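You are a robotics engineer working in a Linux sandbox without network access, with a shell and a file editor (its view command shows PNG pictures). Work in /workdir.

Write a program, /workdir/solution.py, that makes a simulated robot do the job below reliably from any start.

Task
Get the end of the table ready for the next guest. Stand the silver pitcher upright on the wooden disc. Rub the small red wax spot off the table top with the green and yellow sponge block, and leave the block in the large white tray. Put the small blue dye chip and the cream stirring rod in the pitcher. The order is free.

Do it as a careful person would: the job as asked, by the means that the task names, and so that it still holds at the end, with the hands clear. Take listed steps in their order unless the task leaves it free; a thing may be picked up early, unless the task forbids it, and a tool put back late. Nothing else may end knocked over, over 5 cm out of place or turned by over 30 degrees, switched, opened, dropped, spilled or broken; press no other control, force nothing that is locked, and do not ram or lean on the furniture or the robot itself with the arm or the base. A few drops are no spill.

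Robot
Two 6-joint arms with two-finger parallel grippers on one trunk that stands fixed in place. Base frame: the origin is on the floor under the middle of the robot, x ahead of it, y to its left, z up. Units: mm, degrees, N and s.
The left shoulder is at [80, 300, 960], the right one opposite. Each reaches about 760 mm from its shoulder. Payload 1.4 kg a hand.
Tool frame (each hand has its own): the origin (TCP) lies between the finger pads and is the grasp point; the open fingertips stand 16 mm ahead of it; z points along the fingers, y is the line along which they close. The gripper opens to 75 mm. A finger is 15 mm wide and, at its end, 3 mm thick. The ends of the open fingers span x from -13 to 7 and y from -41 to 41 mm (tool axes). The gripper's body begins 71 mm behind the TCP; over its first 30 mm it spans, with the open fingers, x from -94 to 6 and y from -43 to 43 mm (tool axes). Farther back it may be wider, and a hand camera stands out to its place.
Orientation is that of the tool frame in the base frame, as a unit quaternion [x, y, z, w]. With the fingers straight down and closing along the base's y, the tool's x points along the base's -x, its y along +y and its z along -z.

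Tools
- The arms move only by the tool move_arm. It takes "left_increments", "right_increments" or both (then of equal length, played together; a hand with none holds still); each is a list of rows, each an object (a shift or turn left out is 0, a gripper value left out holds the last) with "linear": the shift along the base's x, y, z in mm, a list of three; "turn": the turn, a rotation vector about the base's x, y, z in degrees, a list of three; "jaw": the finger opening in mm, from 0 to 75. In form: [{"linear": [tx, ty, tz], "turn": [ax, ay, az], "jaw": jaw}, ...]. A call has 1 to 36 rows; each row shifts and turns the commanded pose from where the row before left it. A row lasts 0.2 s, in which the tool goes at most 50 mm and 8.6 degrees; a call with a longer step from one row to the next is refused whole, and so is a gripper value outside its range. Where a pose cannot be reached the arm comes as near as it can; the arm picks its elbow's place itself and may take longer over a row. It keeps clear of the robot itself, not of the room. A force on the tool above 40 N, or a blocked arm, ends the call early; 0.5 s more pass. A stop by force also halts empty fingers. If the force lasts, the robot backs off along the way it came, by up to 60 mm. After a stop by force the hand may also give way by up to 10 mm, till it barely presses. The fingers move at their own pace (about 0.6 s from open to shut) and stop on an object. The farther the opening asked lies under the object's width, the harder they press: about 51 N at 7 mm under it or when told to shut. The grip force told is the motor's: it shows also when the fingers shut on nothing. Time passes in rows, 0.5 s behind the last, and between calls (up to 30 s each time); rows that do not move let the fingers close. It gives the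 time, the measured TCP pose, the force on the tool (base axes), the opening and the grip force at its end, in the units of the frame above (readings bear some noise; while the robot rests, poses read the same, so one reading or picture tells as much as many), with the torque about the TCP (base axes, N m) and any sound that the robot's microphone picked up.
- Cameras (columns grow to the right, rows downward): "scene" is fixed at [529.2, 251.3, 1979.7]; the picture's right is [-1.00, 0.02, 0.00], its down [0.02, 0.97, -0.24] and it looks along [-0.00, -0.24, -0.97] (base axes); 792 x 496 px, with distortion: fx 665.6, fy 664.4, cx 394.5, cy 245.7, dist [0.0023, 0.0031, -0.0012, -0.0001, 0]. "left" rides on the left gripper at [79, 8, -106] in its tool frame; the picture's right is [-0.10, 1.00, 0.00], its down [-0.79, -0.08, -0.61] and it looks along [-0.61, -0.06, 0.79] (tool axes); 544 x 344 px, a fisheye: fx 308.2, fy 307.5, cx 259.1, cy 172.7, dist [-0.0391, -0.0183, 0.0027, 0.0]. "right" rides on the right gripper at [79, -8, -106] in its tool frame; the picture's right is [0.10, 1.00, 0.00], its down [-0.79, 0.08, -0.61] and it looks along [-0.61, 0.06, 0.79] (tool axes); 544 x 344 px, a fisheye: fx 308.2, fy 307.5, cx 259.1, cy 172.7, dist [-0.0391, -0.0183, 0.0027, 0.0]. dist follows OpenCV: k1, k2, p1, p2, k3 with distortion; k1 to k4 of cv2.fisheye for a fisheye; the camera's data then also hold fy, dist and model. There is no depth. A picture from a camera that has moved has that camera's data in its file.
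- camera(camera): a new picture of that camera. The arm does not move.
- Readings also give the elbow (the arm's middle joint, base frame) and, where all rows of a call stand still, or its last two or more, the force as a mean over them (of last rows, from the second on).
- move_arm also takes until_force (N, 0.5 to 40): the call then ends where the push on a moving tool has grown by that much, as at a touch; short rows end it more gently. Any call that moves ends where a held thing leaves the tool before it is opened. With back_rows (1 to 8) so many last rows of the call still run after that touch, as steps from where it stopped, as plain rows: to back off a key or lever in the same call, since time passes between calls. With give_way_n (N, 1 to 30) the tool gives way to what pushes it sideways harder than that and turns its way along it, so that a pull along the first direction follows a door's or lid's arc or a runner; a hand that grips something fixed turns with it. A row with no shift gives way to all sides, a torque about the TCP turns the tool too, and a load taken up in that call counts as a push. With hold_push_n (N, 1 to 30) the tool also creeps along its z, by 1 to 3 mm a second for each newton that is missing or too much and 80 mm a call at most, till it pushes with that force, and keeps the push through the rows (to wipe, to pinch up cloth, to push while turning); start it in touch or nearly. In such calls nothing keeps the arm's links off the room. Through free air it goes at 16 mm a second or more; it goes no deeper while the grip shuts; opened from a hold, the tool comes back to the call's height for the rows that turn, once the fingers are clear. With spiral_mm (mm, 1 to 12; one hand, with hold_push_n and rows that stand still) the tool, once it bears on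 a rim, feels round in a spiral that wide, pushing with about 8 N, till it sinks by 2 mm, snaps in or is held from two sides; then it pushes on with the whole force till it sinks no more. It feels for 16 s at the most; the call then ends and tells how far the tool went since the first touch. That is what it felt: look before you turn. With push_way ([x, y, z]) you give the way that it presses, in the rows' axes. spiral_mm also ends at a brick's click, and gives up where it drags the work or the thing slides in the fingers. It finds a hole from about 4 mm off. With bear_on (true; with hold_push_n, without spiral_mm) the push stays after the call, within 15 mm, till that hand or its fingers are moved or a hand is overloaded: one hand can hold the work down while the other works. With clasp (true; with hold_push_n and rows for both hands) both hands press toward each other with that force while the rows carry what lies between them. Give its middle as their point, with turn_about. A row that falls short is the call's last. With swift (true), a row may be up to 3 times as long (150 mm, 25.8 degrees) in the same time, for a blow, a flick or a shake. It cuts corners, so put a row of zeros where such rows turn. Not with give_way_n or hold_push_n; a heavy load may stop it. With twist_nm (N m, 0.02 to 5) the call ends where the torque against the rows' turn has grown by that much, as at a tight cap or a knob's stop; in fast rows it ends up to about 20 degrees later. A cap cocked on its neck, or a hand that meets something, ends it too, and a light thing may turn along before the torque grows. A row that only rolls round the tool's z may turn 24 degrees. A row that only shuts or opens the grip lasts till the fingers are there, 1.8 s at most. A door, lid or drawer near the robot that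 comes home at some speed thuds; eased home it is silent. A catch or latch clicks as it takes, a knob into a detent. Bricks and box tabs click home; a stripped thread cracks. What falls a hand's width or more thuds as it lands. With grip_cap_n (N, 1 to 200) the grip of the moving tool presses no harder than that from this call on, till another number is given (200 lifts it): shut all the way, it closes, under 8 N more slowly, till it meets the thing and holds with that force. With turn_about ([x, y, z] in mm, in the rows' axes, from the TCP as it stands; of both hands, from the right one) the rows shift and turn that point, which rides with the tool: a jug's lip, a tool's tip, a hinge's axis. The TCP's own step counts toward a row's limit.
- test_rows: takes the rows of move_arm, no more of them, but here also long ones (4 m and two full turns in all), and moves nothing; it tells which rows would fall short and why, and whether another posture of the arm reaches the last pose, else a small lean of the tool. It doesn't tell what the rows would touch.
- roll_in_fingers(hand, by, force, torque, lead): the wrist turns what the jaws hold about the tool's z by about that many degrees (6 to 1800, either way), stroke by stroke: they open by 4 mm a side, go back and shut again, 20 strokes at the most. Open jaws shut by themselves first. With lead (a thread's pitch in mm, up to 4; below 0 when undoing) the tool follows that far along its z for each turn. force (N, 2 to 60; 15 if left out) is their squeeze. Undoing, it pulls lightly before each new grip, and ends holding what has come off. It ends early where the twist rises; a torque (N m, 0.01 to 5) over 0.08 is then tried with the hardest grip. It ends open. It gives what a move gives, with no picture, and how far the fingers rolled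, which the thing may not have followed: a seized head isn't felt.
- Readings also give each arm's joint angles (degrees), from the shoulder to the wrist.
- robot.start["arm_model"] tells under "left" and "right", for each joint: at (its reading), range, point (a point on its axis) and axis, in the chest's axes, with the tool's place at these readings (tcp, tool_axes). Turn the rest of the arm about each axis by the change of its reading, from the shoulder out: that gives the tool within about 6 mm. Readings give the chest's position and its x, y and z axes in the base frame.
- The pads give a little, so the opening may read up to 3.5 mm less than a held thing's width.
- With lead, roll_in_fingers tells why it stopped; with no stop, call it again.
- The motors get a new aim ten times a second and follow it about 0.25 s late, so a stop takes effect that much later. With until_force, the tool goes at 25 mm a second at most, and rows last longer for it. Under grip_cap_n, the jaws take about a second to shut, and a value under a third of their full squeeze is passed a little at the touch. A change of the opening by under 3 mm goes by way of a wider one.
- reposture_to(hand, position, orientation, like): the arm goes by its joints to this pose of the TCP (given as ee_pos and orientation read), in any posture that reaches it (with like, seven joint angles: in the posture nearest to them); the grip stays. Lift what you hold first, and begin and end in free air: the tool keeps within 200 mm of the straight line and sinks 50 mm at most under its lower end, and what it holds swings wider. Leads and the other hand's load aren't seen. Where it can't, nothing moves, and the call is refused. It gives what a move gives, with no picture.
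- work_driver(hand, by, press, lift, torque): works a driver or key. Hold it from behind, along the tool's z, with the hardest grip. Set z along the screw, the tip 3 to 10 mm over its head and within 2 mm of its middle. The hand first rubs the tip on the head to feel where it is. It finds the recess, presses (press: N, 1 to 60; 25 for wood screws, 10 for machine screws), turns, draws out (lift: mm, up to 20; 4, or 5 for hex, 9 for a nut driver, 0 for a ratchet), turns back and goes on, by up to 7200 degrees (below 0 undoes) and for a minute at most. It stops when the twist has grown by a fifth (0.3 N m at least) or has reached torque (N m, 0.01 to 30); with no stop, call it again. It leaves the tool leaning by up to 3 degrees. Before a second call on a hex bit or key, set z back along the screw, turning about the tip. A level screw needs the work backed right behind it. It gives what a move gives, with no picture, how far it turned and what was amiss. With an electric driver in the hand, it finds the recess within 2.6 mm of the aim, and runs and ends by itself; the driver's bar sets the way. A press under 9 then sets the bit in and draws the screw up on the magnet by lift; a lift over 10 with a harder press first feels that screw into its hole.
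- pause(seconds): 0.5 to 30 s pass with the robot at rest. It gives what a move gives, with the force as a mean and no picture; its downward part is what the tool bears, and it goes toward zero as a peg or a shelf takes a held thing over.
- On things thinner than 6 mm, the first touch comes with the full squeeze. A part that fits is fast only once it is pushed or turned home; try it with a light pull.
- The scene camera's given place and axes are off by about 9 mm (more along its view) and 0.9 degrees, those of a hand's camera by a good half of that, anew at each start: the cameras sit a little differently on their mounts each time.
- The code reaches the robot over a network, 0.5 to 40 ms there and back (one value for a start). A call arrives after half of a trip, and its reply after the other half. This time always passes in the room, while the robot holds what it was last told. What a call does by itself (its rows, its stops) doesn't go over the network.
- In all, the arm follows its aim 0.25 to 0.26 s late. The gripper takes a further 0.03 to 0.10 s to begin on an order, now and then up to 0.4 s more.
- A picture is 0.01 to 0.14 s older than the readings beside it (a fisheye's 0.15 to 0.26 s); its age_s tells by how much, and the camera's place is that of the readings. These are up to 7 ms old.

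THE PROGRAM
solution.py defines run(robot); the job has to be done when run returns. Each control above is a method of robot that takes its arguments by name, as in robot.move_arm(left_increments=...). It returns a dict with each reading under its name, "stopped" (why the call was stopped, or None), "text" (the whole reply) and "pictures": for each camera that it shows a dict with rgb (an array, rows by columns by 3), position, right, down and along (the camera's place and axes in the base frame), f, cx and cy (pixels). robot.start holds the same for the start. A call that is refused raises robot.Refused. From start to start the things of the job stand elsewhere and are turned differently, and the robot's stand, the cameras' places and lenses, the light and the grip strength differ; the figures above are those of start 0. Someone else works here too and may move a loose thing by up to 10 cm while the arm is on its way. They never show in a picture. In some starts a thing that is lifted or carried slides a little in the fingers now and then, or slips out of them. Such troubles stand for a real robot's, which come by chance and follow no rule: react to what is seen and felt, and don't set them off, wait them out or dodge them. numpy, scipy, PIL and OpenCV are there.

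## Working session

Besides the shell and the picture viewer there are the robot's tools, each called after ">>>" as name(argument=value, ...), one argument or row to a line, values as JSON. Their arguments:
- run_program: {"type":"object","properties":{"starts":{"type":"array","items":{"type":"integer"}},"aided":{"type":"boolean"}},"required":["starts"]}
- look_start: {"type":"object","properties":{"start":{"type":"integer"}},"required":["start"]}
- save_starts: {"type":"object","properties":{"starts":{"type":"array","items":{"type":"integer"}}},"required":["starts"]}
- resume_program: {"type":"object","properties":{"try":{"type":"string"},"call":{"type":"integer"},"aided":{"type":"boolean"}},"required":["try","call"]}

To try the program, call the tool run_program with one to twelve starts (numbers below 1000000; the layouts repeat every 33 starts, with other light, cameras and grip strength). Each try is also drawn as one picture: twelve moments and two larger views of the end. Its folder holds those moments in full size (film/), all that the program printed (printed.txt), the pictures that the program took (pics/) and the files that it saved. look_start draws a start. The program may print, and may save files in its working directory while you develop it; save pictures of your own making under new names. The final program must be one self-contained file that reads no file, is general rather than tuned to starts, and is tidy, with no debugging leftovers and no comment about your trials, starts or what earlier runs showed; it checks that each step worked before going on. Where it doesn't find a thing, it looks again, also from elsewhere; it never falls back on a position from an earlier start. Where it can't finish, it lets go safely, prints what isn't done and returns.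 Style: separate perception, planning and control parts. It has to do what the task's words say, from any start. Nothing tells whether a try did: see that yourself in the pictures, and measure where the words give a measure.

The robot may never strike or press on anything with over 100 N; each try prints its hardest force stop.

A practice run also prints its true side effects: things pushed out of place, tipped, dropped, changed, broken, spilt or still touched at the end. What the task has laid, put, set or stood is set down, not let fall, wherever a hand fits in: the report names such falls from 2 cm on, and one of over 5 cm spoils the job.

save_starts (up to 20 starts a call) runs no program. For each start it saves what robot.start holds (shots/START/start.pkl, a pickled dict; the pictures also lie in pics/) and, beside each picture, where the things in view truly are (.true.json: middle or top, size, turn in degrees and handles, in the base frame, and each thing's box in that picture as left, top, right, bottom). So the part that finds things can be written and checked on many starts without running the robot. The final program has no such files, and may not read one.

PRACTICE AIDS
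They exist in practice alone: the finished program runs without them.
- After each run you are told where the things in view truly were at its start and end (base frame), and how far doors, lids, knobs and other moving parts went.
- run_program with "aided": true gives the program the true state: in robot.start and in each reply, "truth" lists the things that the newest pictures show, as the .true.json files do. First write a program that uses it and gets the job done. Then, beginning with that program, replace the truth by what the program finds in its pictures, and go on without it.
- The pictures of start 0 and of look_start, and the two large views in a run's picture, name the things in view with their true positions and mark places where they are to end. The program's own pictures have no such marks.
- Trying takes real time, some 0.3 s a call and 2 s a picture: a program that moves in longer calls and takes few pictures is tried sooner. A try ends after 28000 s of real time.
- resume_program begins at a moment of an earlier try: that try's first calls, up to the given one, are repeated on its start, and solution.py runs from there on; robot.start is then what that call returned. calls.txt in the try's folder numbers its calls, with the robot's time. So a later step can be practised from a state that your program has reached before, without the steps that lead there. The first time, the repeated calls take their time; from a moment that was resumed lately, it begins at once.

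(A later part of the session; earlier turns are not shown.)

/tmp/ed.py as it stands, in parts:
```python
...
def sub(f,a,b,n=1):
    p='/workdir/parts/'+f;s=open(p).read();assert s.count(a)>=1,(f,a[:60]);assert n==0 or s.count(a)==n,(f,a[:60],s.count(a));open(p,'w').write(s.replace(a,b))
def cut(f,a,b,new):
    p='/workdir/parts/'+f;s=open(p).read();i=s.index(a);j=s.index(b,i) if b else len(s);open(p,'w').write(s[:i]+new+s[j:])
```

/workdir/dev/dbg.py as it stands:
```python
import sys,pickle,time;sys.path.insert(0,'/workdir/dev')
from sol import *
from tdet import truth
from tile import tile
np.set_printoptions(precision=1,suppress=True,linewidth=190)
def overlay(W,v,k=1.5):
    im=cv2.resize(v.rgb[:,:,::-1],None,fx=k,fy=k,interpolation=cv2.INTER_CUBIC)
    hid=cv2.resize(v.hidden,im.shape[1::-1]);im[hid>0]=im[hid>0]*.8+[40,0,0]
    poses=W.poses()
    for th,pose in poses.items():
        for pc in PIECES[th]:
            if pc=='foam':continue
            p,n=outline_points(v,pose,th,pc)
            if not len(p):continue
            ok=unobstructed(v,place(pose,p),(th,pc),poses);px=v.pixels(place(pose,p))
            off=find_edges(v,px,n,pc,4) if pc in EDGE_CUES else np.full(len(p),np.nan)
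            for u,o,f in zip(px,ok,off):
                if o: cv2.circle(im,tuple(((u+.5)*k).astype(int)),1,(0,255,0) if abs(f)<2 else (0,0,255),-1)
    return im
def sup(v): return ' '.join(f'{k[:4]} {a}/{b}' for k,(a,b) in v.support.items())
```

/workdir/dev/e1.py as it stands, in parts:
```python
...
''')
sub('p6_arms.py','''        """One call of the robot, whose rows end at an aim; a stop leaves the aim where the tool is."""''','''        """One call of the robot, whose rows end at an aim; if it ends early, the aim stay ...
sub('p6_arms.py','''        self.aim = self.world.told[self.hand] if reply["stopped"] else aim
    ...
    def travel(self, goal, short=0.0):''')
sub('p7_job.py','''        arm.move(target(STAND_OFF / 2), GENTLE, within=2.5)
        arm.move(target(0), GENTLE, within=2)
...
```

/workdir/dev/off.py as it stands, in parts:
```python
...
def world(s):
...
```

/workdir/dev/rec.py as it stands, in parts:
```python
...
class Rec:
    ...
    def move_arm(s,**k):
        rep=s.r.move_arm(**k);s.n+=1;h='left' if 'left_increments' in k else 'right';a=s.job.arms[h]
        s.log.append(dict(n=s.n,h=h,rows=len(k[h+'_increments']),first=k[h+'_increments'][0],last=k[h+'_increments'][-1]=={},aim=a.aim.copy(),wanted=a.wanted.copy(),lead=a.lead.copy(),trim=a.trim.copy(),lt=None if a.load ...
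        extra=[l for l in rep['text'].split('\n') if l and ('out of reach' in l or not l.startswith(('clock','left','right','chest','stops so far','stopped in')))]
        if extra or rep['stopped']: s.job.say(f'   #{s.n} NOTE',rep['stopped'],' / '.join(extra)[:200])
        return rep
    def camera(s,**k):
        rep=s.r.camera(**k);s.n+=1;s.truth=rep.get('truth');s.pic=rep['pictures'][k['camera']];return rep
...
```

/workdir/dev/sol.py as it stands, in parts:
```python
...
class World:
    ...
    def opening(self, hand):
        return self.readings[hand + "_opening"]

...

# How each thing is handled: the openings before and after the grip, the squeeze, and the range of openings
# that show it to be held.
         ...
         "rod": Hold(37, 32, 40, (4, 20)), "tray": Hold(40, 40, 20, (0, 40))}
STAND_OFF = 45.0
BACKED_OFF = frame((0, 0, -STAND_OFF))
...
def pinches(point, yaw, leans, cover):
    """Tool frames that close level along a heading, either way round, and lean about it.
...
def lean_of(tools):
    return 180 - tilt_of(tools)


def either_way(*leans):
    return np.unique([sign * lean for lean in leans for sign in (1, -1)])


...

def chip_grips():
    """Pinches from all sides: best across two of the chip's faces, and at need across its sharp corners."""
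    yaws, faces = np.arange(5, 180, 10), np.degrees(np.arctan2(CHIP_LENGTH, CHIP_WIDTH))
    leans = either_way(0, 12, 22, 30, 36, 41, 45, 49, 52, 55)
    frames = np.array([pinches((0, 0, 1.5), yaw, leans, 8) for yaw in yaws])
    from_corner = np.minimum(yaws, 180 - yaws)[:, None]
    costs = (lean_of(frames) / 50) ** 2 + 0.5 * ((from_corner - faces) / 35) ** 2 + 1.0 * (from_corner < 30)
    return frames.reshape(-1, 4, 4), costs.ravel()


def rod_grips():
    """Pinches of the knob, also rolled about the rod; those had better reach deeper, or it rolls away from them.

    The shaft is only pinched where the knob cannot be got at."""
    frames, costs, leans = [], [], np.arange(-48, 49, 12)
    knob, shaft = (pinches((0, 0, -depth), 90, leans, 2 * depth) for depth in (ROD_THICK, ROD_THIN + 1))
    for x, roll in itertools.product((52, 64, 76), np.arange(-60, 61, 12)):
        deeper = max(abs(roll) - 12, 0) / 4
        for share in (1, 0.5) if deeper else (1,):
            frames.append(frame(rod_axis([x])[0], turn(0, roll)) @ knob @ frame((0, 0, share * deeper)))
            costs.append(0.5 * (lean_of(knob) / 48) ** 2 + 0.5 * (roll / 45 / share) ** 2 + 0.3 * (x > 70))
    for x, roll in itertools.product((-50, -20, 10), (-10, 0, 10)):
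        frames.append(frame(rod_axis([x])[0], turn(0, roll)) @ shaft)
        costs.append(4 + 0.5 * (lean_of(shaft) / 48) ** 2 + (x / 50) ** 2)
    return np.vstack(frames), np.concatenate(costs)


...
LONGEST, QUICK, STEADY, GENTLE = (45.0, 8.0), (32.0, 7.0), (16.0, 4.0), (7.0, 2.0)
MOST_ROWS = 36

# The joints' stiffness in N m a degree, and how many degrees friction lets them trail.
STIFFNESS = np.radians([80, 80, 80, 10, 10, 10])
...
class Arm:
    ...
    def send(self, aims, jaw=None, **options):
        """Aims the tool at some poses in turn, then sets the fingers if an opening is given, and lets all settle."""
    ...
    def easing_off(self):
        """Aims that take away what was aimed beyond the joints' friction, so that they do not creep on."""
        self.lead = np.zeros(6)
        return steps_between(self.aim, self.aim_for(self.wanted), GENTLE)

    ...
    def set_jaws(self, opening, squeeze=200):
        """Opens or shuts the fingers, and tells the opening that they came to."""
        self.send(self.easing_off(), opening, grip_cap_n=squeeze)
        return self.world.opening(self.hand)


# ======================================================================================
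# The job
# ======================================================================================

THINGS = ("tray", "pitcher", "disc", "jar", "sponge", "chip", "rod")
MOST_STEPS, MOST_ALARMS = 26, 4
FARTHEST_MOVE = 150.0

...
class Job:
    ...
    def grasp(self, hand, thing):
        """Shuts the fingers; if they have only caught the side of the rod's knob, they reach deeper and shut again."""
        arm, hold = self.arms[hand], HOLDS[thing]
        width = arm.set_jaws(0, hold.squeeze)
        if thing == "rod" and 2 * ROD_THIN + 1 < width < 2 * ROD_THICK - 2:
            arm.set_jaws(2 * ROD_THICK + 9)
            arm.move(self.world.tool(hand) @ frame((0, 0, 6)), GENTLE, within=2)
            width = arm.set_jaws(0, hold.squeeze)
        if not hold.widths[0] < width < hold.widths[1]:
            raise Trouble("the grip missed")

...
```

View /workdir/view/t.png

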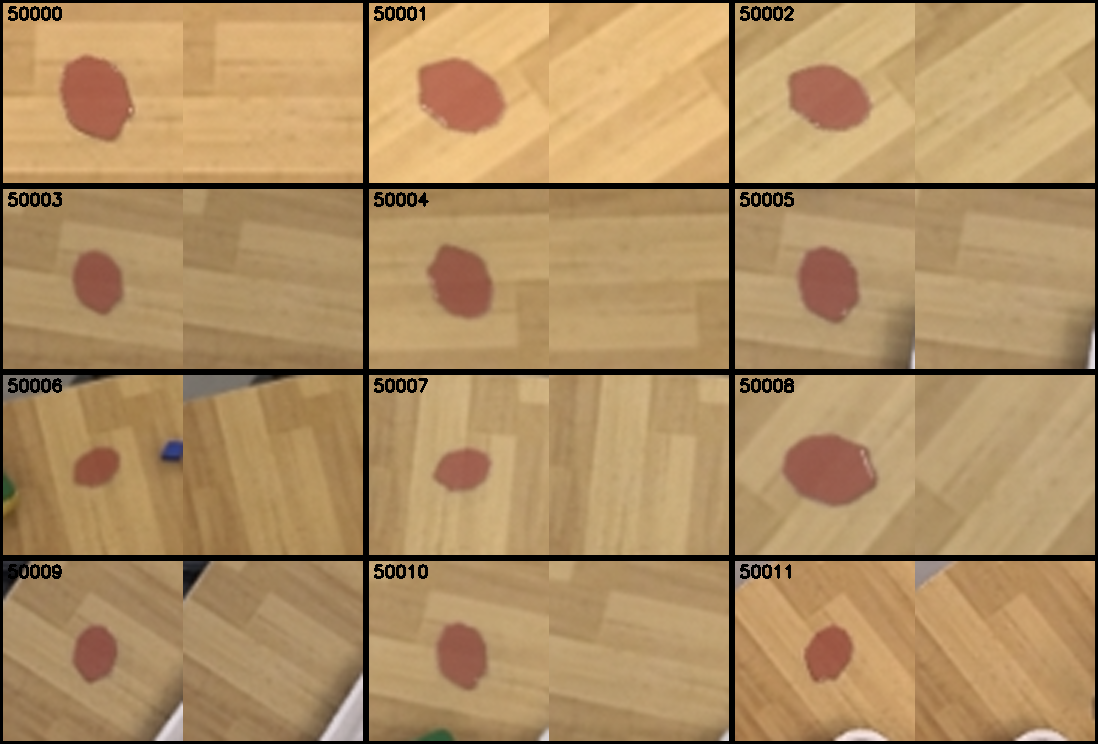

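```bash
cd /workdir; cat > solution.py <<'E'
def run(robot):
    def chip():
        T=robot.camera(camera="left")["truth"];return [(t['centre'],t.get('turn'),t.get('yaw')) for t in T if 'chip' in t['name']]
    print(chip())
    for cap in (5,5,5,7,10,15,20,30):
        r=robot.move_arm(left_increments=[{"jaw":0},{},{}],grip_cap_n=cap)
        print(cap,r['clock'],r['left_opening'],r['left_finger_force'],r['stopped'],chip())
E
```

```text
(no output)
```

>>> resume_program(
  try="034_start50011",
  call=88,
  aided=true,
)

```text
start 50011: the program ran to its end; ended at 183 s after 17 calls; force stops 0; side effects: demo chip blue is still touched; picture: runs/035_start50011/film.png
truly, at the start (base frame, mm): pouring pitcher middle [627.0, -497.0, 960.0], turned -127.0 degrees; large wooden lid middle [677.0, -111.0, 907.0], turned 41.0 degrees; sponge middle [340.0, -194.0, 916.0]; work tray middle [581.0, -385.0, 920.0], turned -137.0 degrees; dye chip middle [637.0, 28.0, 906.0], turned 69.0 degrees; stirring rod middle [640.0, 149.0, 907.0], turned 135.0 degrees; extra long wick middle [536.0, -263.0, 968.0], turned -137.0 degrees; votive jar middle [536.0, -263.0, 929.0], turned -137.0 degrees
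truly, at the end (base frame, mm): pouring pitcher middle [464.0, -70.0, 956.0], turned -140.0 degrees; large wooden lid middle [677.0, -111.0, 907.0], turned 41.0 degrees; sponge middle [523.0, -378.0, 920.0]; work tray middle [583.0, -384.0, 920.0], turned -137.0 degrees; dye chip middle [638.0, 26.0, 907.0], turned 70.0 degrees; stirring rod middle [640.0, 149.0, 907.0], turned 135.0 degrees; votive jar middle [537.0, -262.0, 929.0], turned -137.0 degrees; extra long wick middle [537.0, -262.0, 968.0], turned -137.0 degrees
[([637.0, 28.0, 906.0], None, 69.0)]
5 174.8 29.8 4.2 None [([637.0, 27.0, 907.0], None, 70.0)]
5 175.9 29.8 4.5 None [([637.0, 27.0, 907.0], None, 70.0)]
5 177.0 29.8 4.6 None [([637.0, 27.0, 907.0], None, 70.0)]
7 178.2 29.8 4.3 None [([637.0, 27.0, 907.0], None, 70.0)]
10 179.3 29.4 10.0 None [([637.0, 26.0, 907.0], None, 70.0)]
15 180.5 29.4 15.7 None [([636.0, 27.0, 907.0], None, 70.0)]
20 181.6 29.2 20.8 None [([637.0, 27.0, 907.0], None, 70.0)]
30 182.8 29.1 32.3 None [([638.0, 26.0, 907.0], None, 70.0)]
```

```bash
cd /workdir/dev; PYTHONPATH=. python3 - <<'E'
from ed import *
sub('p6_arms.py','''        self.send(self.easing_off(), opening, grip_cap_n=squeeze)
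        return self.world.opening(self.hand)
''','''        self.send(self.easing_off(), opening, grip_cap_n=squeeze)
        return self.world.opening(self.hand)

    def shut(self, hold):
        """Shuts the fingers on a thing; they first come to rest lightly on one that a quick pinch would flick away."""
        for _ in range(3 if hold.lightly_first else 0):
            before = self.world.opening(self.hand)
            if before - self.set_jaws(0, LIGHT_SQUEEZE) < 0.5:
                break
        return self.set_jaws(0, hold.squeeze)
''')
sub('p6_arms.py','MOST_ROWS = 36\n','MOST_ROWS = 36\nLIGHT_SQUEEZE = 5\n')
sub('p7_job.py','width = arm.set_jaws(0, hold.squeeze)','width = arm.shut(hold)',2)
cut('p5_plan.py','# How each thing is handled','STAND_OFF = 45.0','''# How each thing is handled: the openings before and after the grip, the squeeze, the range of openings that
# show it to be held, and whether it is first touched lightly.
Hold = namedtuple("Hold", "before after squeeze widths lightly_first", defaults=[False])
HOLDS = {"pitcher": Hold(46, 46, 200, (2, 26)), "sponge": Hold(75, 75, 12, (8, 62)), "tray": Hold(40, 40, 20, (0, 40)),
         "chip": Hold(50, 29, 20, (8, 33), True), "rod": Hold(37, 32, 40, (4, 20), True)}
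''')
cut('p5_plan.py','def chip_grips','def rod_grips','''def chip_grips():
    """Pinches from all sides: best across two of the chip's faces, and at need squarely across its sharp corners."""
    yaws, leans = np.arange(5, 180, 10), either_way(0, 12, 22, 30, 36, 41, 45, 49, 52, 55)
    frames = np.array([pinches((0, 0, 1.5), yaw, leans, 8) for yaw in yaws])
    unsteady = np.interp(np.minimum(yaws, 180 - yaws), (5, 15, 25, 35, 55, 65, 75), (1.3, 1.9, 1.6, 0.2, 0, 0.05, 0.3))
    return frames.reshape(-1, 4, 4), ((lean_of(frames) / 50) ** 2 + unsteady[:, None]).ravel()


''')
E
cd ..; python3 dev/build.py; python3 dev/lint.py; awk 'length>120' dev/sol.py; grep -n -A6 "^# How each thing is handled" dev/sol.py; grep -n -A9 "^def chip_grips" dev/sol.py; cp dev/wrapper.py solution.py
```

```text
unused []
dups set()
attrs never read set()
1574:# How each thing is handled: the openings before and after the grip, the squeeze, the range of openings that
1575-# show it to be held, and whether it is first touched lightly.
1576-Hold = namedtuple("Hold", "before after squeeze widths lightly_first", defaults=[False])
1577-HOLDS = {"pitcher": Hold(46, 46, 200, (2, 26)), "sponge": Hold(75, 75, 12, (8, 62)), "tray": Hold(40, 40, 20, (0, 40)),
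1578-         "chip": Hold(50, 29, 20, (8, 33), True), "rod": Hold(37, 32, 40, (4, 20), True)}
1579-STAND_OFF = 45.0
1580-BACKED_OFF = frame((0, 0, -STAND_OFF))
1625:def chip_grips():
1626-    """Pinches from all sides: best across two of the chip's faces, and at need squarely across its sharp corners."""
1627-    yaws, leans = np.arange(5, 180, 10), either_way(0, 12, 22, 30, 36, 41, 45, 49, 52, 55)
1628-    frames = np.array([pinches((0, 0, 1.5), yaw, leans, 8) for yaw in yaws])
1629-    unsteady = np.interp(np.minimum(yaws, 180 - yaws), (5, 15, 25, 35, 55, 65, 75), (1.3, 1.9, 1.6, 0.2, 0, 0.05, 0.3))
1630-    return frames.reshape(-1, 4, 4), ((lean_of(frames) / 50) ** 2 + unsteady[:, None]).ravel()
1631-
1632-
1633-def rod_grips():
1634-    """Pinches of the knob, also rolled about the rod; those had better reach deeper, or it rolls away from them.
```

>>> run_program(
  starts=[50011,51000,51001,51002,51003,51004,51005,51006,51007,51008,51009,51010],
  aided=true,
)

```text
start 50011: the program ran to its end; ended at 328 s after 178 calls; force stops 0; side effects: none; picture: runs/036_start50011/film.png
truly, at the start (base frame, mm): pouring pitcher middle [627.0, -497.0, 960.0], turned -127.0 degrees; large wooden lid middle [677.0, -111.0, 907.0], turned 41.0 degrees; sponge middle [340.0, -194.0, 916.0]; work tray middle [581.0, -385.0, 920.0], turned -137.0 degrees; dye chip middle [637.0, 28.0, 906.0], turned 69.0 degrees; stirring rod middle [640.0, 149.0, 907.0], turned 135.0 degrees; extra long wick middle [536.0, -263.0, 968.0], turned -137.0 degrees; votive jar middle [536.0, -263.0, 929.0], turned -137.0 degrees
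truly, at the end (base frame, mm): pouring pitcher middle [657.0, -99.0, 970.0], turned 158.0 degrees; large wooden lid middle [677.0, -111.0, 907.0], turned 41.0 degrees; sponge middle [522.0, -377.0, 920.0]; work tray middle [582.0, -384.0, 920.0], turned -137.0 degrees; dye chip middle [684.0, -131.0, 924.0], turned -1.0 degrees; stirring rod middle [690.0, -110.0, 984.0], turned -22.0 degrees; extra long wick middle [537.0, -263.0, 968.0], turned -137.0 degrees; votive jar middle [537.0, -263.0, 929.0], turned -137.0 degrees
STEP #14 t28 sponge>wax>tray 0.4 r/20
STEP #50 t96 pitcher>table 0.6 r/48+10
STEP #83 t158 chip>pitcher 2.8 l/45
STEP #114 t217 rod>pitcher 2.1 l/38
STEP #149 t279 pitcher>disc 0.0 r/48H
The job is done. t=328 cpu 59

start 51000: the program ran to its end; ended at 462 s after 239 calls; force stops 0; side effects: none; picture: runs/036_start51000/film.png
truly, at the start (base frame, mm): pouring pitcher middle [828.0, -248.0, 960.0], turned -66.0 degrees; large wooden lid middle [696.0, 64.0, 907.0], turned 31.0 degrees; sponge middle [391.0, -237.0, 916.0]; work tray middle [707.0, -233.0, 920.0], turned -76.0 degrees; dye chip middle [470.0, 68.0, 906.0], turned 18.0 degrees; stirring rod middle [347.0, 157.0, 907.0], turned 180.0 degrees; extra long wick middle [579.0, -213.0, 968.0], turned -76.0 degrees; votive jar middle [579.0, -213.0, 929.0], turned -76.0 degrees
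truly, at the end (base frame, mm): pouring pitcher middle [676.0, 47.0, 970.0], turned -139.0 degrees; large wooden lid middle [696.0, 64.0, 907.0], turned 31.0 degrees; sponge middle [661.0, -281.0, 920.0]; work tray middle [694.0, -232.0, 920.0], turned -75.0 degrees; dye chip middle [716.0, 40.0, 924.0], turned -21.0 degrees; stirring rod middle [703.0, 69.0, 984.0], turned 52.0 degrees; extra long wick middle [566.0, -214.0, 968.0], turned -75.0 degrees; votive jar middle [566.0, -214.0, 929.0], turned -75.0 degrees
STEP #14 t28 sponge>wax>table 0.3 r/10
STEP #48 t91 tray>table 0.1 r/23
STEP #67 t133 sponge>tray 0.3 r/10
STEP #92 t178 pitcher>table 0.0 r/48
STEP #122 t246 tray>table 0.2 r/27
STEP #138 t283 chip>pitcher 0.2 l/22
   !! dye chip moved [470.  68. 906.] -> [544. 124. 906.] before look 45
   NOTICED chip (['chip'], False) look 46 pit(-5,2,0) dis(-5,1,-1) tra(-4,2,0) chi(-28,-14,1) rod(-3,-1,0) spo(-5,2,-0) jar(-2,4,0)
   RECOVER #145 the chip has been moved
STEP #150 t307 chip>pitcher 0.2 l/22
STEP #179 t359 rod>pitcher 0.4 l/24
STEP #208 t415 pitcher>disc 0.0 r/62H
The job is done. t=462 cpu 92

start 51001: the program ran to its end; ended at 337 s after 178 calls; force stops 0; side effects: none; picture: runs/036_start51001/film.png
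truly, at the start (base frame, mm): pouring pitcher middle [627.0, -497.0, 960.0], turned -127.0 degrees; large wooden lid middle [677.0, -111.0, 907.0], turned 41.0 degrees; sponge middle [340.0, -194.0, 916.0]; work tray middle [581.0, -385.0, 920.0], turned -137.0 degrees; dye chip middle [637.0, 28.0, 906.0], turned 69.0 degrees; stirring rod middle [640.0, 149.0, 907.0], turned 135.0 degrees; extra long wick middle [536.0, -263.0, 968.0], turned -137.0 degrees; votive jar middle [536.0, -263.0, 929.0], turned -137.0 degrees
truly, at the end (base frame, mm): pouring pitcher middle [660.0, -104.0, 970.0], turned 162.0 degrees; large wooden lid middle [677.0, -111.0, 907.0], turned 41.0 degrees; sponge middle [526.0, -379.0, 920.0]; work tray middle [583.0, -383.0, 920.0], turned -137.0 degrees; dye chip middle [688.0, -140.0, 924.0], turned 2.0 degrees; stirring rod middle [694.0, -111.0, 984.0], turned 10.0 degrees; extra long wick middle [537.0, -262.0, 968.0], turned -137.0 degrees; votive jar middle [537.0, -262.0, 929.0], turned -137.0 degrees
STEP #14 t28 sponge>wax>tray 0.4 r/20
STEP #50 t98 pitcher>table 0.3 r/48+10
STEP #78 t152 chip>pitcher 2.7 l/45
STEP #110 t214 rod>pitcher 2.1 l/38
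STEP #146 t283 pitcher>disc 0.0 r/48H
The job is done. t=337 cpu 68

start 51002: the program ran to its end; ended at 414 s after 215 calls; force stops 0; side effects: none; picture: runs/036_start51002/film.png
truly, at the start (base frame, mm): pouring pitcher middle [791.0, 14.0, 960.0], turned 3.0 degrees; large wooden lid middle [582.0, 212.0, 907.0], turned 10.0 degrees; sponge middle [371.0, -182.0, 916.0]; work tray middle [735.0, -94.0, 920.0], turned -7.0 degrees; dye chip middle [468.0, 173.0, 906.0], turned 31.0 degrees; stirring rod middle [347.0, 257.0, 907.0], turned 180.0 degrees; votive jar middle [672.0, -207.0, 929.0], turned -7.0 degrees; extra long wick middle [672.0, -207.0, 968.0], turned -7.0 degrees
truly, at the end (base frame, mm): pouring pitcher middle [616.0, 213.0, 970.0], turned 2.0 degrees; large wooden lid middle [582.0, 212.0, 907.0], turned 10.0 degrees; sponge middle [693.0, -111.0, 920.0]; work tray middle [732.0, -99.0, 920.0], turned -5.0 degrees; dye chip middle [617.0, 190.0, 927.0], turned 102.0 degrees; stirring rod middle [587.0, 220.0, 985.0], turned 39.0 degrees
STEP #14 t30 sponge>wax>table 0.3 r/10
STEP #46 t92 tray>table 0.4 r/37
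STEP #65 t136 sponge>tray 1.5 r/38
STEP #90 t182 pitcher>disc 1.8 l/60+10
   #102 NOTE stopped in row 7 (left hand): the held thing left the tool; the commanded pose is now the measured one 
   RECOVER #102 the left arm was stopped: stopped in row 7 (left hand): the held thing left the tool; the commanded pose is now the measured one
STEP #107 t216 pitcher>disc 1.9 l/60+10
STEP #140 t273 tray>table 0.2 r/27
STEP #157 t308 chip>pitcher 0.6 l/30
STEP #186 t364 rod>pitcher 0.4 l/12
The job is done. t=414 cpu 76

start 51003: the program ran to its end; ended at 471 s after 241 calls; force stops 0; side effects: none; picture: runs/036_start51003/film.png
truly, at the start (base frame, mm): pouring pitcher middle [740.0, -478.0, 960.0], turned -109.0 degrees; large wooden lid middle [795.0, -71.0, 907.0], turned 26.0 degrees; sponge middle [356.0, -177.0, 916.0]; work tray middle [661.0, -385.0, 920.0], turned -119.0 degrees; dye chip middle [525.0, -14.0, 906.0], turned 3.0 degrees; stirring rod middle [640.0, 149.0, 907.0], turned 135.0 degrees; votive jar middle [580.0, -283.0, 929.0], turned -119.0 degrees; extra long wick middle [580.0, -283.0, 968.0], turned -119.0 degrees
truly, at the end (base frame, mm): pouring pitcher middle [766.0, -79.0, 970.0], turned -165.0 degrees; large wooden lid middle [795.0, -71.0, 907.0], turned 26.0 degrees; sponge middle [590.0, -387.0, 920.0]; work tray middle [656.0, -378.0, 920.0], turned -117.0 degrees; dye chip middle [796.0, -73.0, 924.0], turned -8.0 degrees; stirring rod middle [797.0, -64.0, 984.0], turned 15.0 degrees; extra long wick middle [572.0, -279.0, 968.0], turned -117.0 degrees; votive jar middle [572.0, -279.0, 929.0], turned -117.0 degrees
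STEP #14 t29 sponge>wax>tray 0.9 r/30
STEP #51 t105 tray>table 0.1 r/23
STEP #67 t139 pitcher>table 2.2 r/65
STEP #95 t199 tray>table 0.5 r/27
STEP #111 t232 pitcher>table 0.0 r/40
STEP #136 t284 chip>pitcher 0.4 r/30
STEP #168 t344 rod>pitcher 3.0 l/38+10
STEP #208 t418 pitcher>disc 0.1 r/68H
The job is done. t=471 cpu 96

start 51004: the program ran to its end; ended at 446 s after 220 calls; force stops 0; side effects: none; picture: runs/036_start51004/film.png
truly, at the start (base frame, mm): pouring pitcher middle [666.0, -197.0, 960.0], turned 100.0 degrees; large wooden lid middle [687.0, 99.0, 907.0], turned 44.0 degrees; sponge middle [478.0, -291.0, 916.0]; work tray middle [780.0, -240.0, 920.0], turned 90.0 degrees; dye chip middle [622.0, -17.0, 906.0], turned 86.0 degrees; stirring rod middle [445.0, 151.0, 907.0], turned -179.0 degrees
truly, at the end (base frame, mm): pouring pitcher middle [663.0, 92.0, 970.0], turned -174.0 degrees; large wooden lid middle [687.0, 99.0, 907.0], turned 44.0 degrees; sponge middle [661.0, -278.0, 920.0]; work tray middle [780.0, -241.0, 920.0], turned 90.0 degrees; dye chip middle [693.0, 119.0, 924.0], turned 148.0 degrees; stirring rod middle [687.0, 87.0, 984.0], turned -71.0 degrees
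STEP #14 t29 sponge>wax>table 0.4 r/20
STEP #46 t92 pitcher>table 0.4 r/48+10
STEP #72 t148 sponge>tray 1.7 r/38
STEP #98 t199 chip>pitcher 1.5 r/45
   !! dye chip moved [622. -17. 906.] -> [551.   9. 906.] before look 35
   NOTICED chip (['chip'], False) look 36 pit(-9,3,0) dis(-13,7,-0) tra(-10,10,-0) chi(-11,5,-0) rod(-13,3,0) spo(-10,8,-0) jar(-10,11,0)
   RECOVER #105 the chip has been moved
STEP #110 t239 chip>pitcher 0.5 r/36
STEP #140 t294 pitcher>disc 0.0 l/62H
   #151 NOTE stopped in row 9 (left hand): the arm was blocked; the commanded pose is now the measured one 
   #152 NOTE stopped in row 8 (left hand): the held thing left the tool; the commanded pose is now the measured one 
   RECOVER #152 the left arm was stopped: stopped in row 8 (left hand): the held thing left the tool; the commanded pose is now the measured one
STEP #157 t329 pitcher>disc 0.0 l/48H
   #169 NOTE stopped in row 7 (left hand): the arm was blocked; the commanded pose is now the measured one 
   #171 NOTE stopped in row 8 (left hand): the arm was blocked; the commanded pose is now the measured one 
STEP #187 t384 rod>pitcher 0.6 l/12
The job is done. t=446 cpu 98

start 51005: the program ran to its end; ended at 340 s after 176 calls; force stops 0; side effects: none; picture: runs/036_start51005/film.png
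truly, at the start (base frame, mm): pouring pitcher middle [686.0, -474.0, 960.0], turned -135.0 degrees; large wooden lid middle [801.0, -87.0, 907.0], turned 133.0 degrees; sponge middle [351.0, -222.0, 916.0]; work tray middle [657.0, -356.0, 920.0], turned -145.0 degrees; dye chip middle [598.0, -35.0, 906.0], turned -142.0 degrees; stirring rod middle [640.0, 149.0, 907.0], turned 135.0 degrees; votive jar middle [630.0, -229.0, 929.0], turned -145.0 degrees; extra long wick middle [630.0, -228.0, 968.0], turned -145.0 degrees
truly, at the end (base frame, mm): pouring pitcher middle [765.0, -91.0, 970.0], turned -173.0 degrees; large wooden lid middle [801.0, -87.0, 907.0], turned 133.0 degrees; sponge middle [590.0, -331.0, 920.0]; work tray middle [657.0, -356.0, 920.0], turned -145.0 degrees; dye chip middle [797.0, -108.0, 924.0], turned 130.0 degrees; stirring rod middle [794.0, -96.0, 984.0], turned 14.0 degrees; extra long wick middle [630.0, -228.0, 968.0], turned -145.0 degrees; votive jar middle [630.0, -228.0, 929.0], turned -145.0 degrees
STEP #14 t29 sponge>wax>tray 1.6 r/30
STEP #50 t104 pitcher>table 1.9 r/60+10
STEP #77 t158 chip>pitcher 0.7 r/41
STEP #110 t219 rod>pitcher 3.4 l/38+10
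STEP #145 t286 pitcher>disc 0.7 r/68H
The job is done. t=340 cpu 62

start 51006: the program ran to its end; ended at 387 s after 197 calls; force stops 0; side effects: none; picture: runs/036_start51006/film.png
truly, at the start (base frame, mm): pouring pitcher middle [698.0, -118.0, 960.0], turned 111.0 degrees; large wooden lid middle [669.0, 99.0, 907.0], turned 91.0 degrees; sponge middle [501.0, -173.0, 916.0]; work tray middle [818.0, -138.0, 920.0], turned 101.0 degrees; dye chip middle [521.0, 114.0, 906.0], turned 73.0 degrees; stirring rod middle [447.0, 257.0, 907.0], turned 180.0 degrees
truly, at the end (base frame, mm): pouring pitcher middle [656.0, 123.0, 970.0], turned 124.0 degrees; large wooden lid middle [669.0, 99.0, 907.0], turned 91.0 degrees; sponge middle [690.0, -184.0, 920.0]; work tray middle [818.0, -139.0, 920.0], turned 102.0 degrees; stirring rod middle [663.0, 103.0, 984.0], turned -120.0 degrees
STEP #14 t29 sponge>wax>table 1.8 r/30
STEP #49 t112 pitcher>table 1.9 r/60+10
STEP #76 t169 sponge>tray 2.0 r/45
STEP #103 t219 chip>pitcher 0.4 l/22
STEP #133 t279 rod>pitcher 0.5 l/27
STEP #165 t339 pitcher>disc 0.0 l/62H
The job is done. t=387 cpu 67

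start 51007: the program ran to its end; ended at 366 s after 193 calls; force stops 0; side effects: none; picture: runs/036_start51007/film.png
truly, at the start (base frame, mm): pouring pitcher middle [616.0, -197.0, 960.0], turned 100.0 degrees; large wooden lid middle [707.0, 3.0, 907.0], turned -118.0 degrees; sponge middle [437.0, -288.0, 916.0]; work tray middle [730.0, -240.0, 920.0], turned 90.0 degrees; dye chip middle [527.0, 4.0, 906.0], turned -3.0 degrees; stirring rod middle [397.0, 157.0, 907.0], turned 180.0 degrees
truly, at the end (base frame, mm): pouring pitcher middle [691.0, 25.0, 970.0], turned 122.0 degrees; large wooden lid middle [707.0, 3.0, 907.0], turned -118.0 degrees; sponge middle [610.0, -261.0, 920.0]; work tray middle [730.0, -240.0, 920.0], turned 90.0 degrees; dye chip middle [718.0, 27.0, 924.0], turned 30.0 degrees; stirring rod middle [698.0, 5.0, 984.0], turned -127.0 degrees
STEP #15 t32 sponge>wax>table 0.3 r/10
STEP #47 t93 pitcher>table 0.0 r/48
STEP #74 t149 chip>pitcher 0.5 r/30
STEP #103 t204 rod>pitcher 0.8 l/24
STEP #134 t267 pitcher>disc 0.0 l/62H
STEP #166 t320 sponge>tray 0.7 r/30
The job is done. t=366 cpu 70

start 51008: the program ran to its end; ended at 376 s after 195 calls; force stops 0; side effects: none; picture: runs/036_start51008/film.png
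truly, at the start (base frame, mm): pouring pitcher middle [654.0, -148.0, 960.0], turned 79.0 degrees; large wooden lid middle [639.0, 133.0, 907.0], turned 54.0 degrees; sponge middle [412.0, -267.0, 916.0]; work tray middle [745.0, -229.0, 920.0], turned 69.0 degrees; dye chip middle [465.0, 38.0, 906.0], turned 103.0 degrees; stirring rod middle [347.0, 157.0, 907.0], turned 180.0 degrees
truly, at the end (base frame, mm): pouring pitcher middle [623.0, 155.0, 970.0], turned 122.0 degrees; large wooden lid middle [639.0, 133.0, 907.0], turned 54.0 degrees; sponge middle [645.0, -191.0, 920.0]; work tray middle [762.0, -225.0, 920.0], turned 64.0 degrees; dye chip middle [662.0, 101.0, 924.0], turned 134.0 degrees; stirring rod middle [630.0, 133.0, 984.0], turned 68.0 degrees
STEP #14 t28 sponge>wax>table 0.3 r/10
STEP #45 t91 pitcher>table 0.3 r/48+10
STEP #70 t145 chip>pitcher 1.1 r/41
STEP #99 t202 pitcher>disc 0.0 l/48H
   !! work tray moved [ 745. -229.  920.] -> [ 762. -225.  920.] before look 39
   NOTICED disc (['tray'], False) look 40 pit(-8,2,-5)tilt 23/22 dis(-5,0,-0) tra(-7,1,0) rod(-5,0,0) spo(-5,-0,-0)
STEP #134 t265 sponge>tray 1.2 r/38
   !! extra long wick moved [ 839. -319.  968.] -> [ 849. -322.  968.] before look 48
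   !! votive jar moved [ 839. -319.  929.] -> [ 849. -322.  929.] before look 48
STEP #162 t315 rod>pitcher 0.8 l/38
The job is done. t=376 cpu 72

start 51009: the program ran to its end; ended at 350 s after 186 calls; force stops 0; side effects: none; picture: runs/036_start51009/film.png
truly, at the start (base frame, mm): pouring pitcher middle [630.0, -510.0, 960.0], turned -123.0 degrees; large wooden lid middle [778.0, -38.0, 907.0], turned 3.0 degrees; sponge middle [371.0, -228.0, 916.0]; work tray middle [576.0, -401.0, 920.0], turned -133.0 degrees; dye chip middle [600.0, -88.0, 906.0], turned -160.0 degrees; stirring rod middle [640.0, 149.0, 907.0], turned 135.0 degrees; extra long wick middle [523.0, -282.0, 968.0], turned -133.0 degrees; votive jar middle [523.0, -282.0, 929.0], turned -133.0 degrees
truly, at the end (base frame, mm): pouring pitcher middle [751.0, -49.0, 970.0], turned -160.0 degrees; large wooden lid middle [778.0, -38.0, 907.0], turned 3.0 degrees; sponge middle [516.0, -400.0, 920.0]; work tray middle [577.0, -401.0, 920.0], turned -133.0 degrees; dye chip middle [779.0, -38.0, 924.0], turned -114.0 degrees; stirring rod middle [784.0, -45.0, 985.0], turned 6.0 degrees; extra long wick middle [523.0, -282.0, 968.0], turned -133.0 degrees; votive jar middle [523.0, -282.0, 929.0], turned -133.0 degrees
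STEP #14 t28 sponge>wax>tray 0.4 r/20
STEP #52 t101 pitcher>table 0.3 r/48+10
STEP #80 t157 chip>pitcher 0.6 r/36
STEP #112 t220 rod>pitcher 2.2 l/38
STEP #149 t288 pitcher>disc 0.2 r/62H
The job is done. t=350 cpu 63

start 51010: the program ran to its end; ended at 375 s after 197 calls; force stops 0; side effects: none; picture: runs/036_start51010/film.png
truly, at the start (base frame, mm): pouring pitcher middle [641.0, -114.0, 960.0], turned 99.0 degrees; large wooden lid middle [711.0, 180.0, 907.0], turned 12.0 degrees; sponge middle [442.0, -271.0, 928.0]; work tray middle [754.0, -158.0, 920.0], turned 89.0 degrees; dye chip middle [461.0, 190.0, 906.0], turned 59.0 degrees; stirring rod middle [397.0, 207.0, 907.0], turned 180.0 degrees
truly, at the end (base frame, mm): pouring pitcher middle [683.0, 173.0, 970.0], turned -167.0 degrees; large wooden lid middle [711.0, 180.0, 907.0], turned 12.0 degrees; sponge middle [637.0, -178.0, 920.0]; work tray middle [754.0, -159.0, 920.0], turned 90.0 degrees; dye chip middle [737.0, 172.0, 924.0], turned -12.0 degrees; stirring rod middle [707.0, 187.0, 984.0], turned 53.0 degrees
STEP #15 t31 sponge>wax>table 0.4 r/20
STEP #46 t92 pitcher>table 0.3 r/48+10
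STEP #75 t155 chip>pitcher 0.2 l/12
STEP #106 t212 rod>pitcher 0.7 l/36
STEP #136 t272 pitcher>disc 0.0 l/55H
STEP #170 t328 sponge>tray 0.9 r/38
The job is done. t=375 cpu 73
```

```bash
cd /workdir; grep -v "NOTE None" runs/036_start51008/full.txt | sed -n '/STEP #99/,/STEP #134/p' | cut -c1-220; cd dev; python3 lg.py 036_start51008 107 128; python3 lg.py 036_start51004 147 153;  python3 lg.py 036_start51004 166 176; cat jl.py
```

```text
STEP #99 t202 pitcher>disc 0.0 l/48H
  34 #102 t213 left tabl 13/17 tray 34/57 pitc 54/71 | pit(-6,2,-0) dis(-4,-1,-0) tra(-7,1,0) rod(-4,1,0) spo(-4,1,-0)
  35 #103 t213 scene tabl 86/86 tray 74/74 pitc 42/51 disc 38/38 rod 12/16 | pit(-6,2,-0) dis(-4,-1,-0) tra(-7,1,0) rod(-4,1,0) spo(-4,0,-0)
  36 #105 t216 left tabl 15/20 tray 32/54 pitc 58/77 spon 23/24 | pit(-6,2,-0) dis(-4,-1,-0) tra(-7,1,0) rod(-3,1,0) spo(-4,1,-0)
  37 #106 t216 scene tabl 93/95 tray 74/74 pitc 42/51 disc 38/38 rod 23/27 | pit(-6,2,-0) dis(-4,-1,-0) tra(-7,1,0) rod(-4,0,0) spo(-4,1,-0)
     grip err [ 0.1 -0.3  0.1] 0.1 force [-2.8  2.8 -0.4]
  38 #117 t233 left tabl 16/22 tray 23/45 pitc 53/76 spon 4/5 | pit(-5,3,17)tilt 3/11 dis(-4,-0,-0) tra(-7,1,0) rod(-4,1,0) spo(-4,1,-0)
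     held pitcher 21.2 52.9 [ 1.2 -0.6 -0.7  0.9  0.8  0.6]
   !! work tray moved [ 745. -229.  920.] -> [ 762. -225.  920.] before look 39
  39 #119 t239 left tabl 8/18 tray 7/24 pitc 70/92 disc 16/16 | pit(-9,1,-5)tilt 23/22 dis(-5,1,-0) tra(-24,-2,0) rod(-5,0,0) spo(-5,0,-0)
     held pitcher 21.3 53.4 [ 0.7 -0.3  1.9 -0.3 -0.8  0.1]
  40 #120 t239 scene tabl 93/95 tray 14/66 pitc 34/38 disc 38/38 spon 28/29 | pit(-8,2,-5)tilt 23/22 dis(-5,0,-0) tra(-24,-2,0) rod(-5,0,0) spo(-5,-0,-0)
     held pitcher 21.3 53.4 [ 0.5 -0.5  2.  -0.2 -0.7  0.2]
   NOTICED disc (['tray'], False) look 40 pit(-8,2,-5)tilt 23/22 dis(-5,0,-0) tra(-7,1,0) rod(-5,0,0) spo(-5,-0,-0)
  41 #122 t247 left tabl 11/15 tray 16/18 pitc 84/94 spon 7/8 | pit(-8,1,-3)tilt 2/2 dis(-5,0,-0) tra(-7,1,0) rod(-5,0,0) spo(-5,-0,-0)
     held pitcher 21.3 53.0 [ 1.  -0.6  3.  -0.4 -0.4  0.3]
  42 #123 t247 scene tabl 97/98 tray 74/74 pitc 38/41 spon 35/35 rod 44/48 | pit(-6,2,-3)tilt 3/2 dis(-5,0,-0) tra(-7,1,0) rod(-5,0,0) spo(-5,-0,-0)
     held pitcher 21.3 53.0 [ 0.7 -0.9  3.3  0.1 -0.2  0.3]
  43 #134 t265 scene tabl 97/98 tray 74/74 pitc 47/47 spon 35/35 rod 43/48 | pit(-3,1,-0) dis(-6,0,-0) tra(-7,1,0) rod(-5,0,0) spo(-5,-0,-0)
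   after: pit(-3,1,-0) dis(-6,0,-0) tra(-7,1,0) rod(-5,0,0) spo(-5,-0,-0) inside {'chip'} wax 0 offdisc 1
STEP #134 t265 sponge>tray 1.2 r/38
107 l t218.4 rows 7  pos [406. -82. 995.] aim [ 400.3  -65.2 1000.2] F [-2.4, 2.1, -0.5] op 46.1 0.1 lean 50.8 
108 l t220.3 rows 7  pos [407.5 -97.8 978.5] aim [406.3 -84.5 991.9] F [-3.5, 4.9, -0.8] op 46.1 0.1 lean 50.6 
109 l t221.6 rows 4  pos [ 410.6 -100.1  981.6] aim [ 409.3 -101.5  977.8] F [-3.2, 3.3, -0.1] op 46.1 0.1 lean 51.3 
110 l t222.9 rows 4  pos [407.6 -98.1 978.8] aim [ 410.  -102.2  978.3] F [-2.8, 2.8, -0.4] op 46.1 0.1 lean 50.4 
111 l t224.5 rows 4  pos [408.3 -98.2 979.3] aim [407.4 -99.7 975.8] F [2.9, -2.5, 3.1] op 21.2 52.9 lean 50.6 
112 l t226.4 rows 7  pos [ 409.8 -101.6  984.4] aim [406.5 -98.3 978. ] F [0.3, 0.5, -2.4] op 21.2 53.0 lean 51.9 
113 l t228.3 rows 7  pos [ 406.9  -98.8 1012.9] aim [ 413.3 -110.  1005.1] F [1.7, -2.0, -2.3] op 21.2 53.4 lean 53.7 
114 l t229.9 rows 5  pos [ 407.2  -97.9 1013.6] aim [ 409.9 -103.7 1037.6] F [-2.6, 2.2, -1.9] op 21.2 53.1 lean 53.5 
115 l t231.4 rows 5  pos [ 407.6  -97.3 1012.7] aim [ 412.1  -99.7 1022.4] F [-2.4, 0.1, -0.3] op 21.2 52.3 lean 53.4 
116 l t232.9 rows 5  pos [ 407.3  -94.1 1008.2] aim [ 409.7  -94.1 1010.9] F [0.9, -0.3, 0.1] op 21.2 52.9 lean 52.8 
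118 l t238.6 rows 14  pos [ 492.6   15.8 1043. ] aim [ 408.6  -90.4 1004.4] F [2.3, -2.3, -1.4] op 21.3 53.4 lean 55.7 
121 l t246.8 rows 22  pos [ 576.7  227.6 1009.5] aim [ 499.2   15.  1070. ] F [-5.6, -1.9, -1.6] op 21.3 53.0 lean 77.8 
124 l t248.9 rows 5  pos [ 579.   226.4 1011.8] aim [ 581.6  227.9 1025.6] F [-1.7, -0.6, -4.4] op 21.3 52.6 lean 77.8 
125 l t250.2 rows 4  pos [ 581.3  226.3 1013.5] aim [ 582.6  225.5 1036.7] F [0.2, 0.4, -3.7] op 21.3 53.1 lean 77.8 
126 l t251.6 rows 4  pos [ 581.7  224.8 1017.3] aim [ 583.7  223.6 1040.2] F [1.8, 1.5, -4.3] op 21.3 53.1 lean 78.1 
127 l t253.1 rows 5  pos [ 579.3  224.4 1006.8] aim [ 582.8  221.2 1043.9] F [0.7, 0.8, -1.2] op 21.3 53.2 lean 77.9 
128 l t254.4 rows 4  pos [ 580.1  225.  1000.6] aim [ 580.8  221.6 1014.5] F [-1.4, -0.1, -0.8] op 21.3 53.1 lean 78.0 
148 l t309.5 rows 6  pos [ 377.5 -151.6 1024.4] aim [ 371.3 -140.4 1034. ] F [-2.3, 4.2, -0.9] op 45.9 0.2 lean 71.4 
149 l t311.4 rows 7  pos [ 392.  -167.5 1015.6] aim [ 380.2 -155.5 1025.2] F [-2.4, 3.0, -0.7] op 45.9 0.0 lean 71.5 
150 l t312.9 rows 4  pos [ 392.  -167.5 1016.1] aim [ 394.9 -170.  1015.1] F [-0.9, 2.6, -0.7] op 19.7 59.3 lean 71.4 
151 l t315.8 rows 9  pos [ 392.4 -168.2 1016.5] aim [ 392.8 -168.4 1015.8] F [0.2, -0.1, 0.1] op 19.7 60.4 lean 71.8 stopped in row 9 (left hand): the arm was blocked; the commanded pose is now the measured one
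152 l t318.3 rows 8  pos [ 395.8 -170.2 1085. ] aim [ 392.4 -168.2 1016.5] F [-0.9, 0.9, 1.1] op 0.1 40.7 lean 80.0 stopped in row 8 (left hand): the held thing left the tool; the commanded pose is now the measured one
153 l t319.4 rows 3  pos [ 395.9 -170.2 1085. ] aim [ 395.8 -170.2 1085. ] F [-2.3, 2.4, -1.2] op 0.1 40.4 lean 80.0 
166 l t346.4 rows 6  pos [ 394.2 -171.7 1011.4] aim [ 386.1 -159.4 1023.6] F [-2.7, 5.6, -1.2] op 46.2 0.0 lean 57.1 
167 l t347.9 rows 4  pos [ 394.2 -171.4 1012.1] aim [ 395.5 -174.6 1010.8] F [-1.1, 2.2, 0.3] op 20.1 60.4 lean 57.2 
168 l t350.0 rows 8  pos [ 398.3 -175.  1019. ] aim [ 394.2 -172.  1012.3] F [-1.4, 4.8, -3.9] op 20.1 60.3 lean 59.1 
169 l t352.5 rows 7  pos [ 391.3 -166.7 1034.8] aim [ 402.5 -183.4 1049.9] F [-0.4, 0.7, -1.5] op 20.1 60.4 lean 58.3 stopped in row 7 (left hand): the arm was blocked; the commanded pose is now the measured one
171 l t355.6 rows 8  pos [ 393.9 -170.4 1040.7] aim [ 391.3 -166.7 1034.8] F [0.6, 0.9, -1.3] op 20.1 60.4 lean 59.6 stopped in row 8 (left hand): the arm was blocked; the commanded pose is now the measured one
172 l t359.6 rows 17  pos [ 498.4  -28.  1111.9] aim [ 393.9 -170.4 1040.7] F [-3.1, 1.6, -4.1] op 20.1 59.9 lean 62.2 
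175 l t363.4 rows 12  pos [ 585.    70.2 1043.9] aim [ 508.2  -31.  1146.8] F [-7.1, 4.1, -5.4] op 20.1 60.0 lean 55.3 
from dbg import *
L=pickle.load(open(f'/workdir/runs/{sys.argv[1]}/log.pkl','rb'))
for e in L:
    if int(sys.argv[2])<=e['n']<=int(sys.argv[3]):
        r=e['rep'];h=e['h'];print(e['n'],h[0],'rows',e['rows'],'q',np.delete(r[h+'_joint angles'],2),'wanted',e['wanted'],'aim before',joints_for(h,e['aim']),'trim',e['trim'],r['stopped'] and 'STOP')
```

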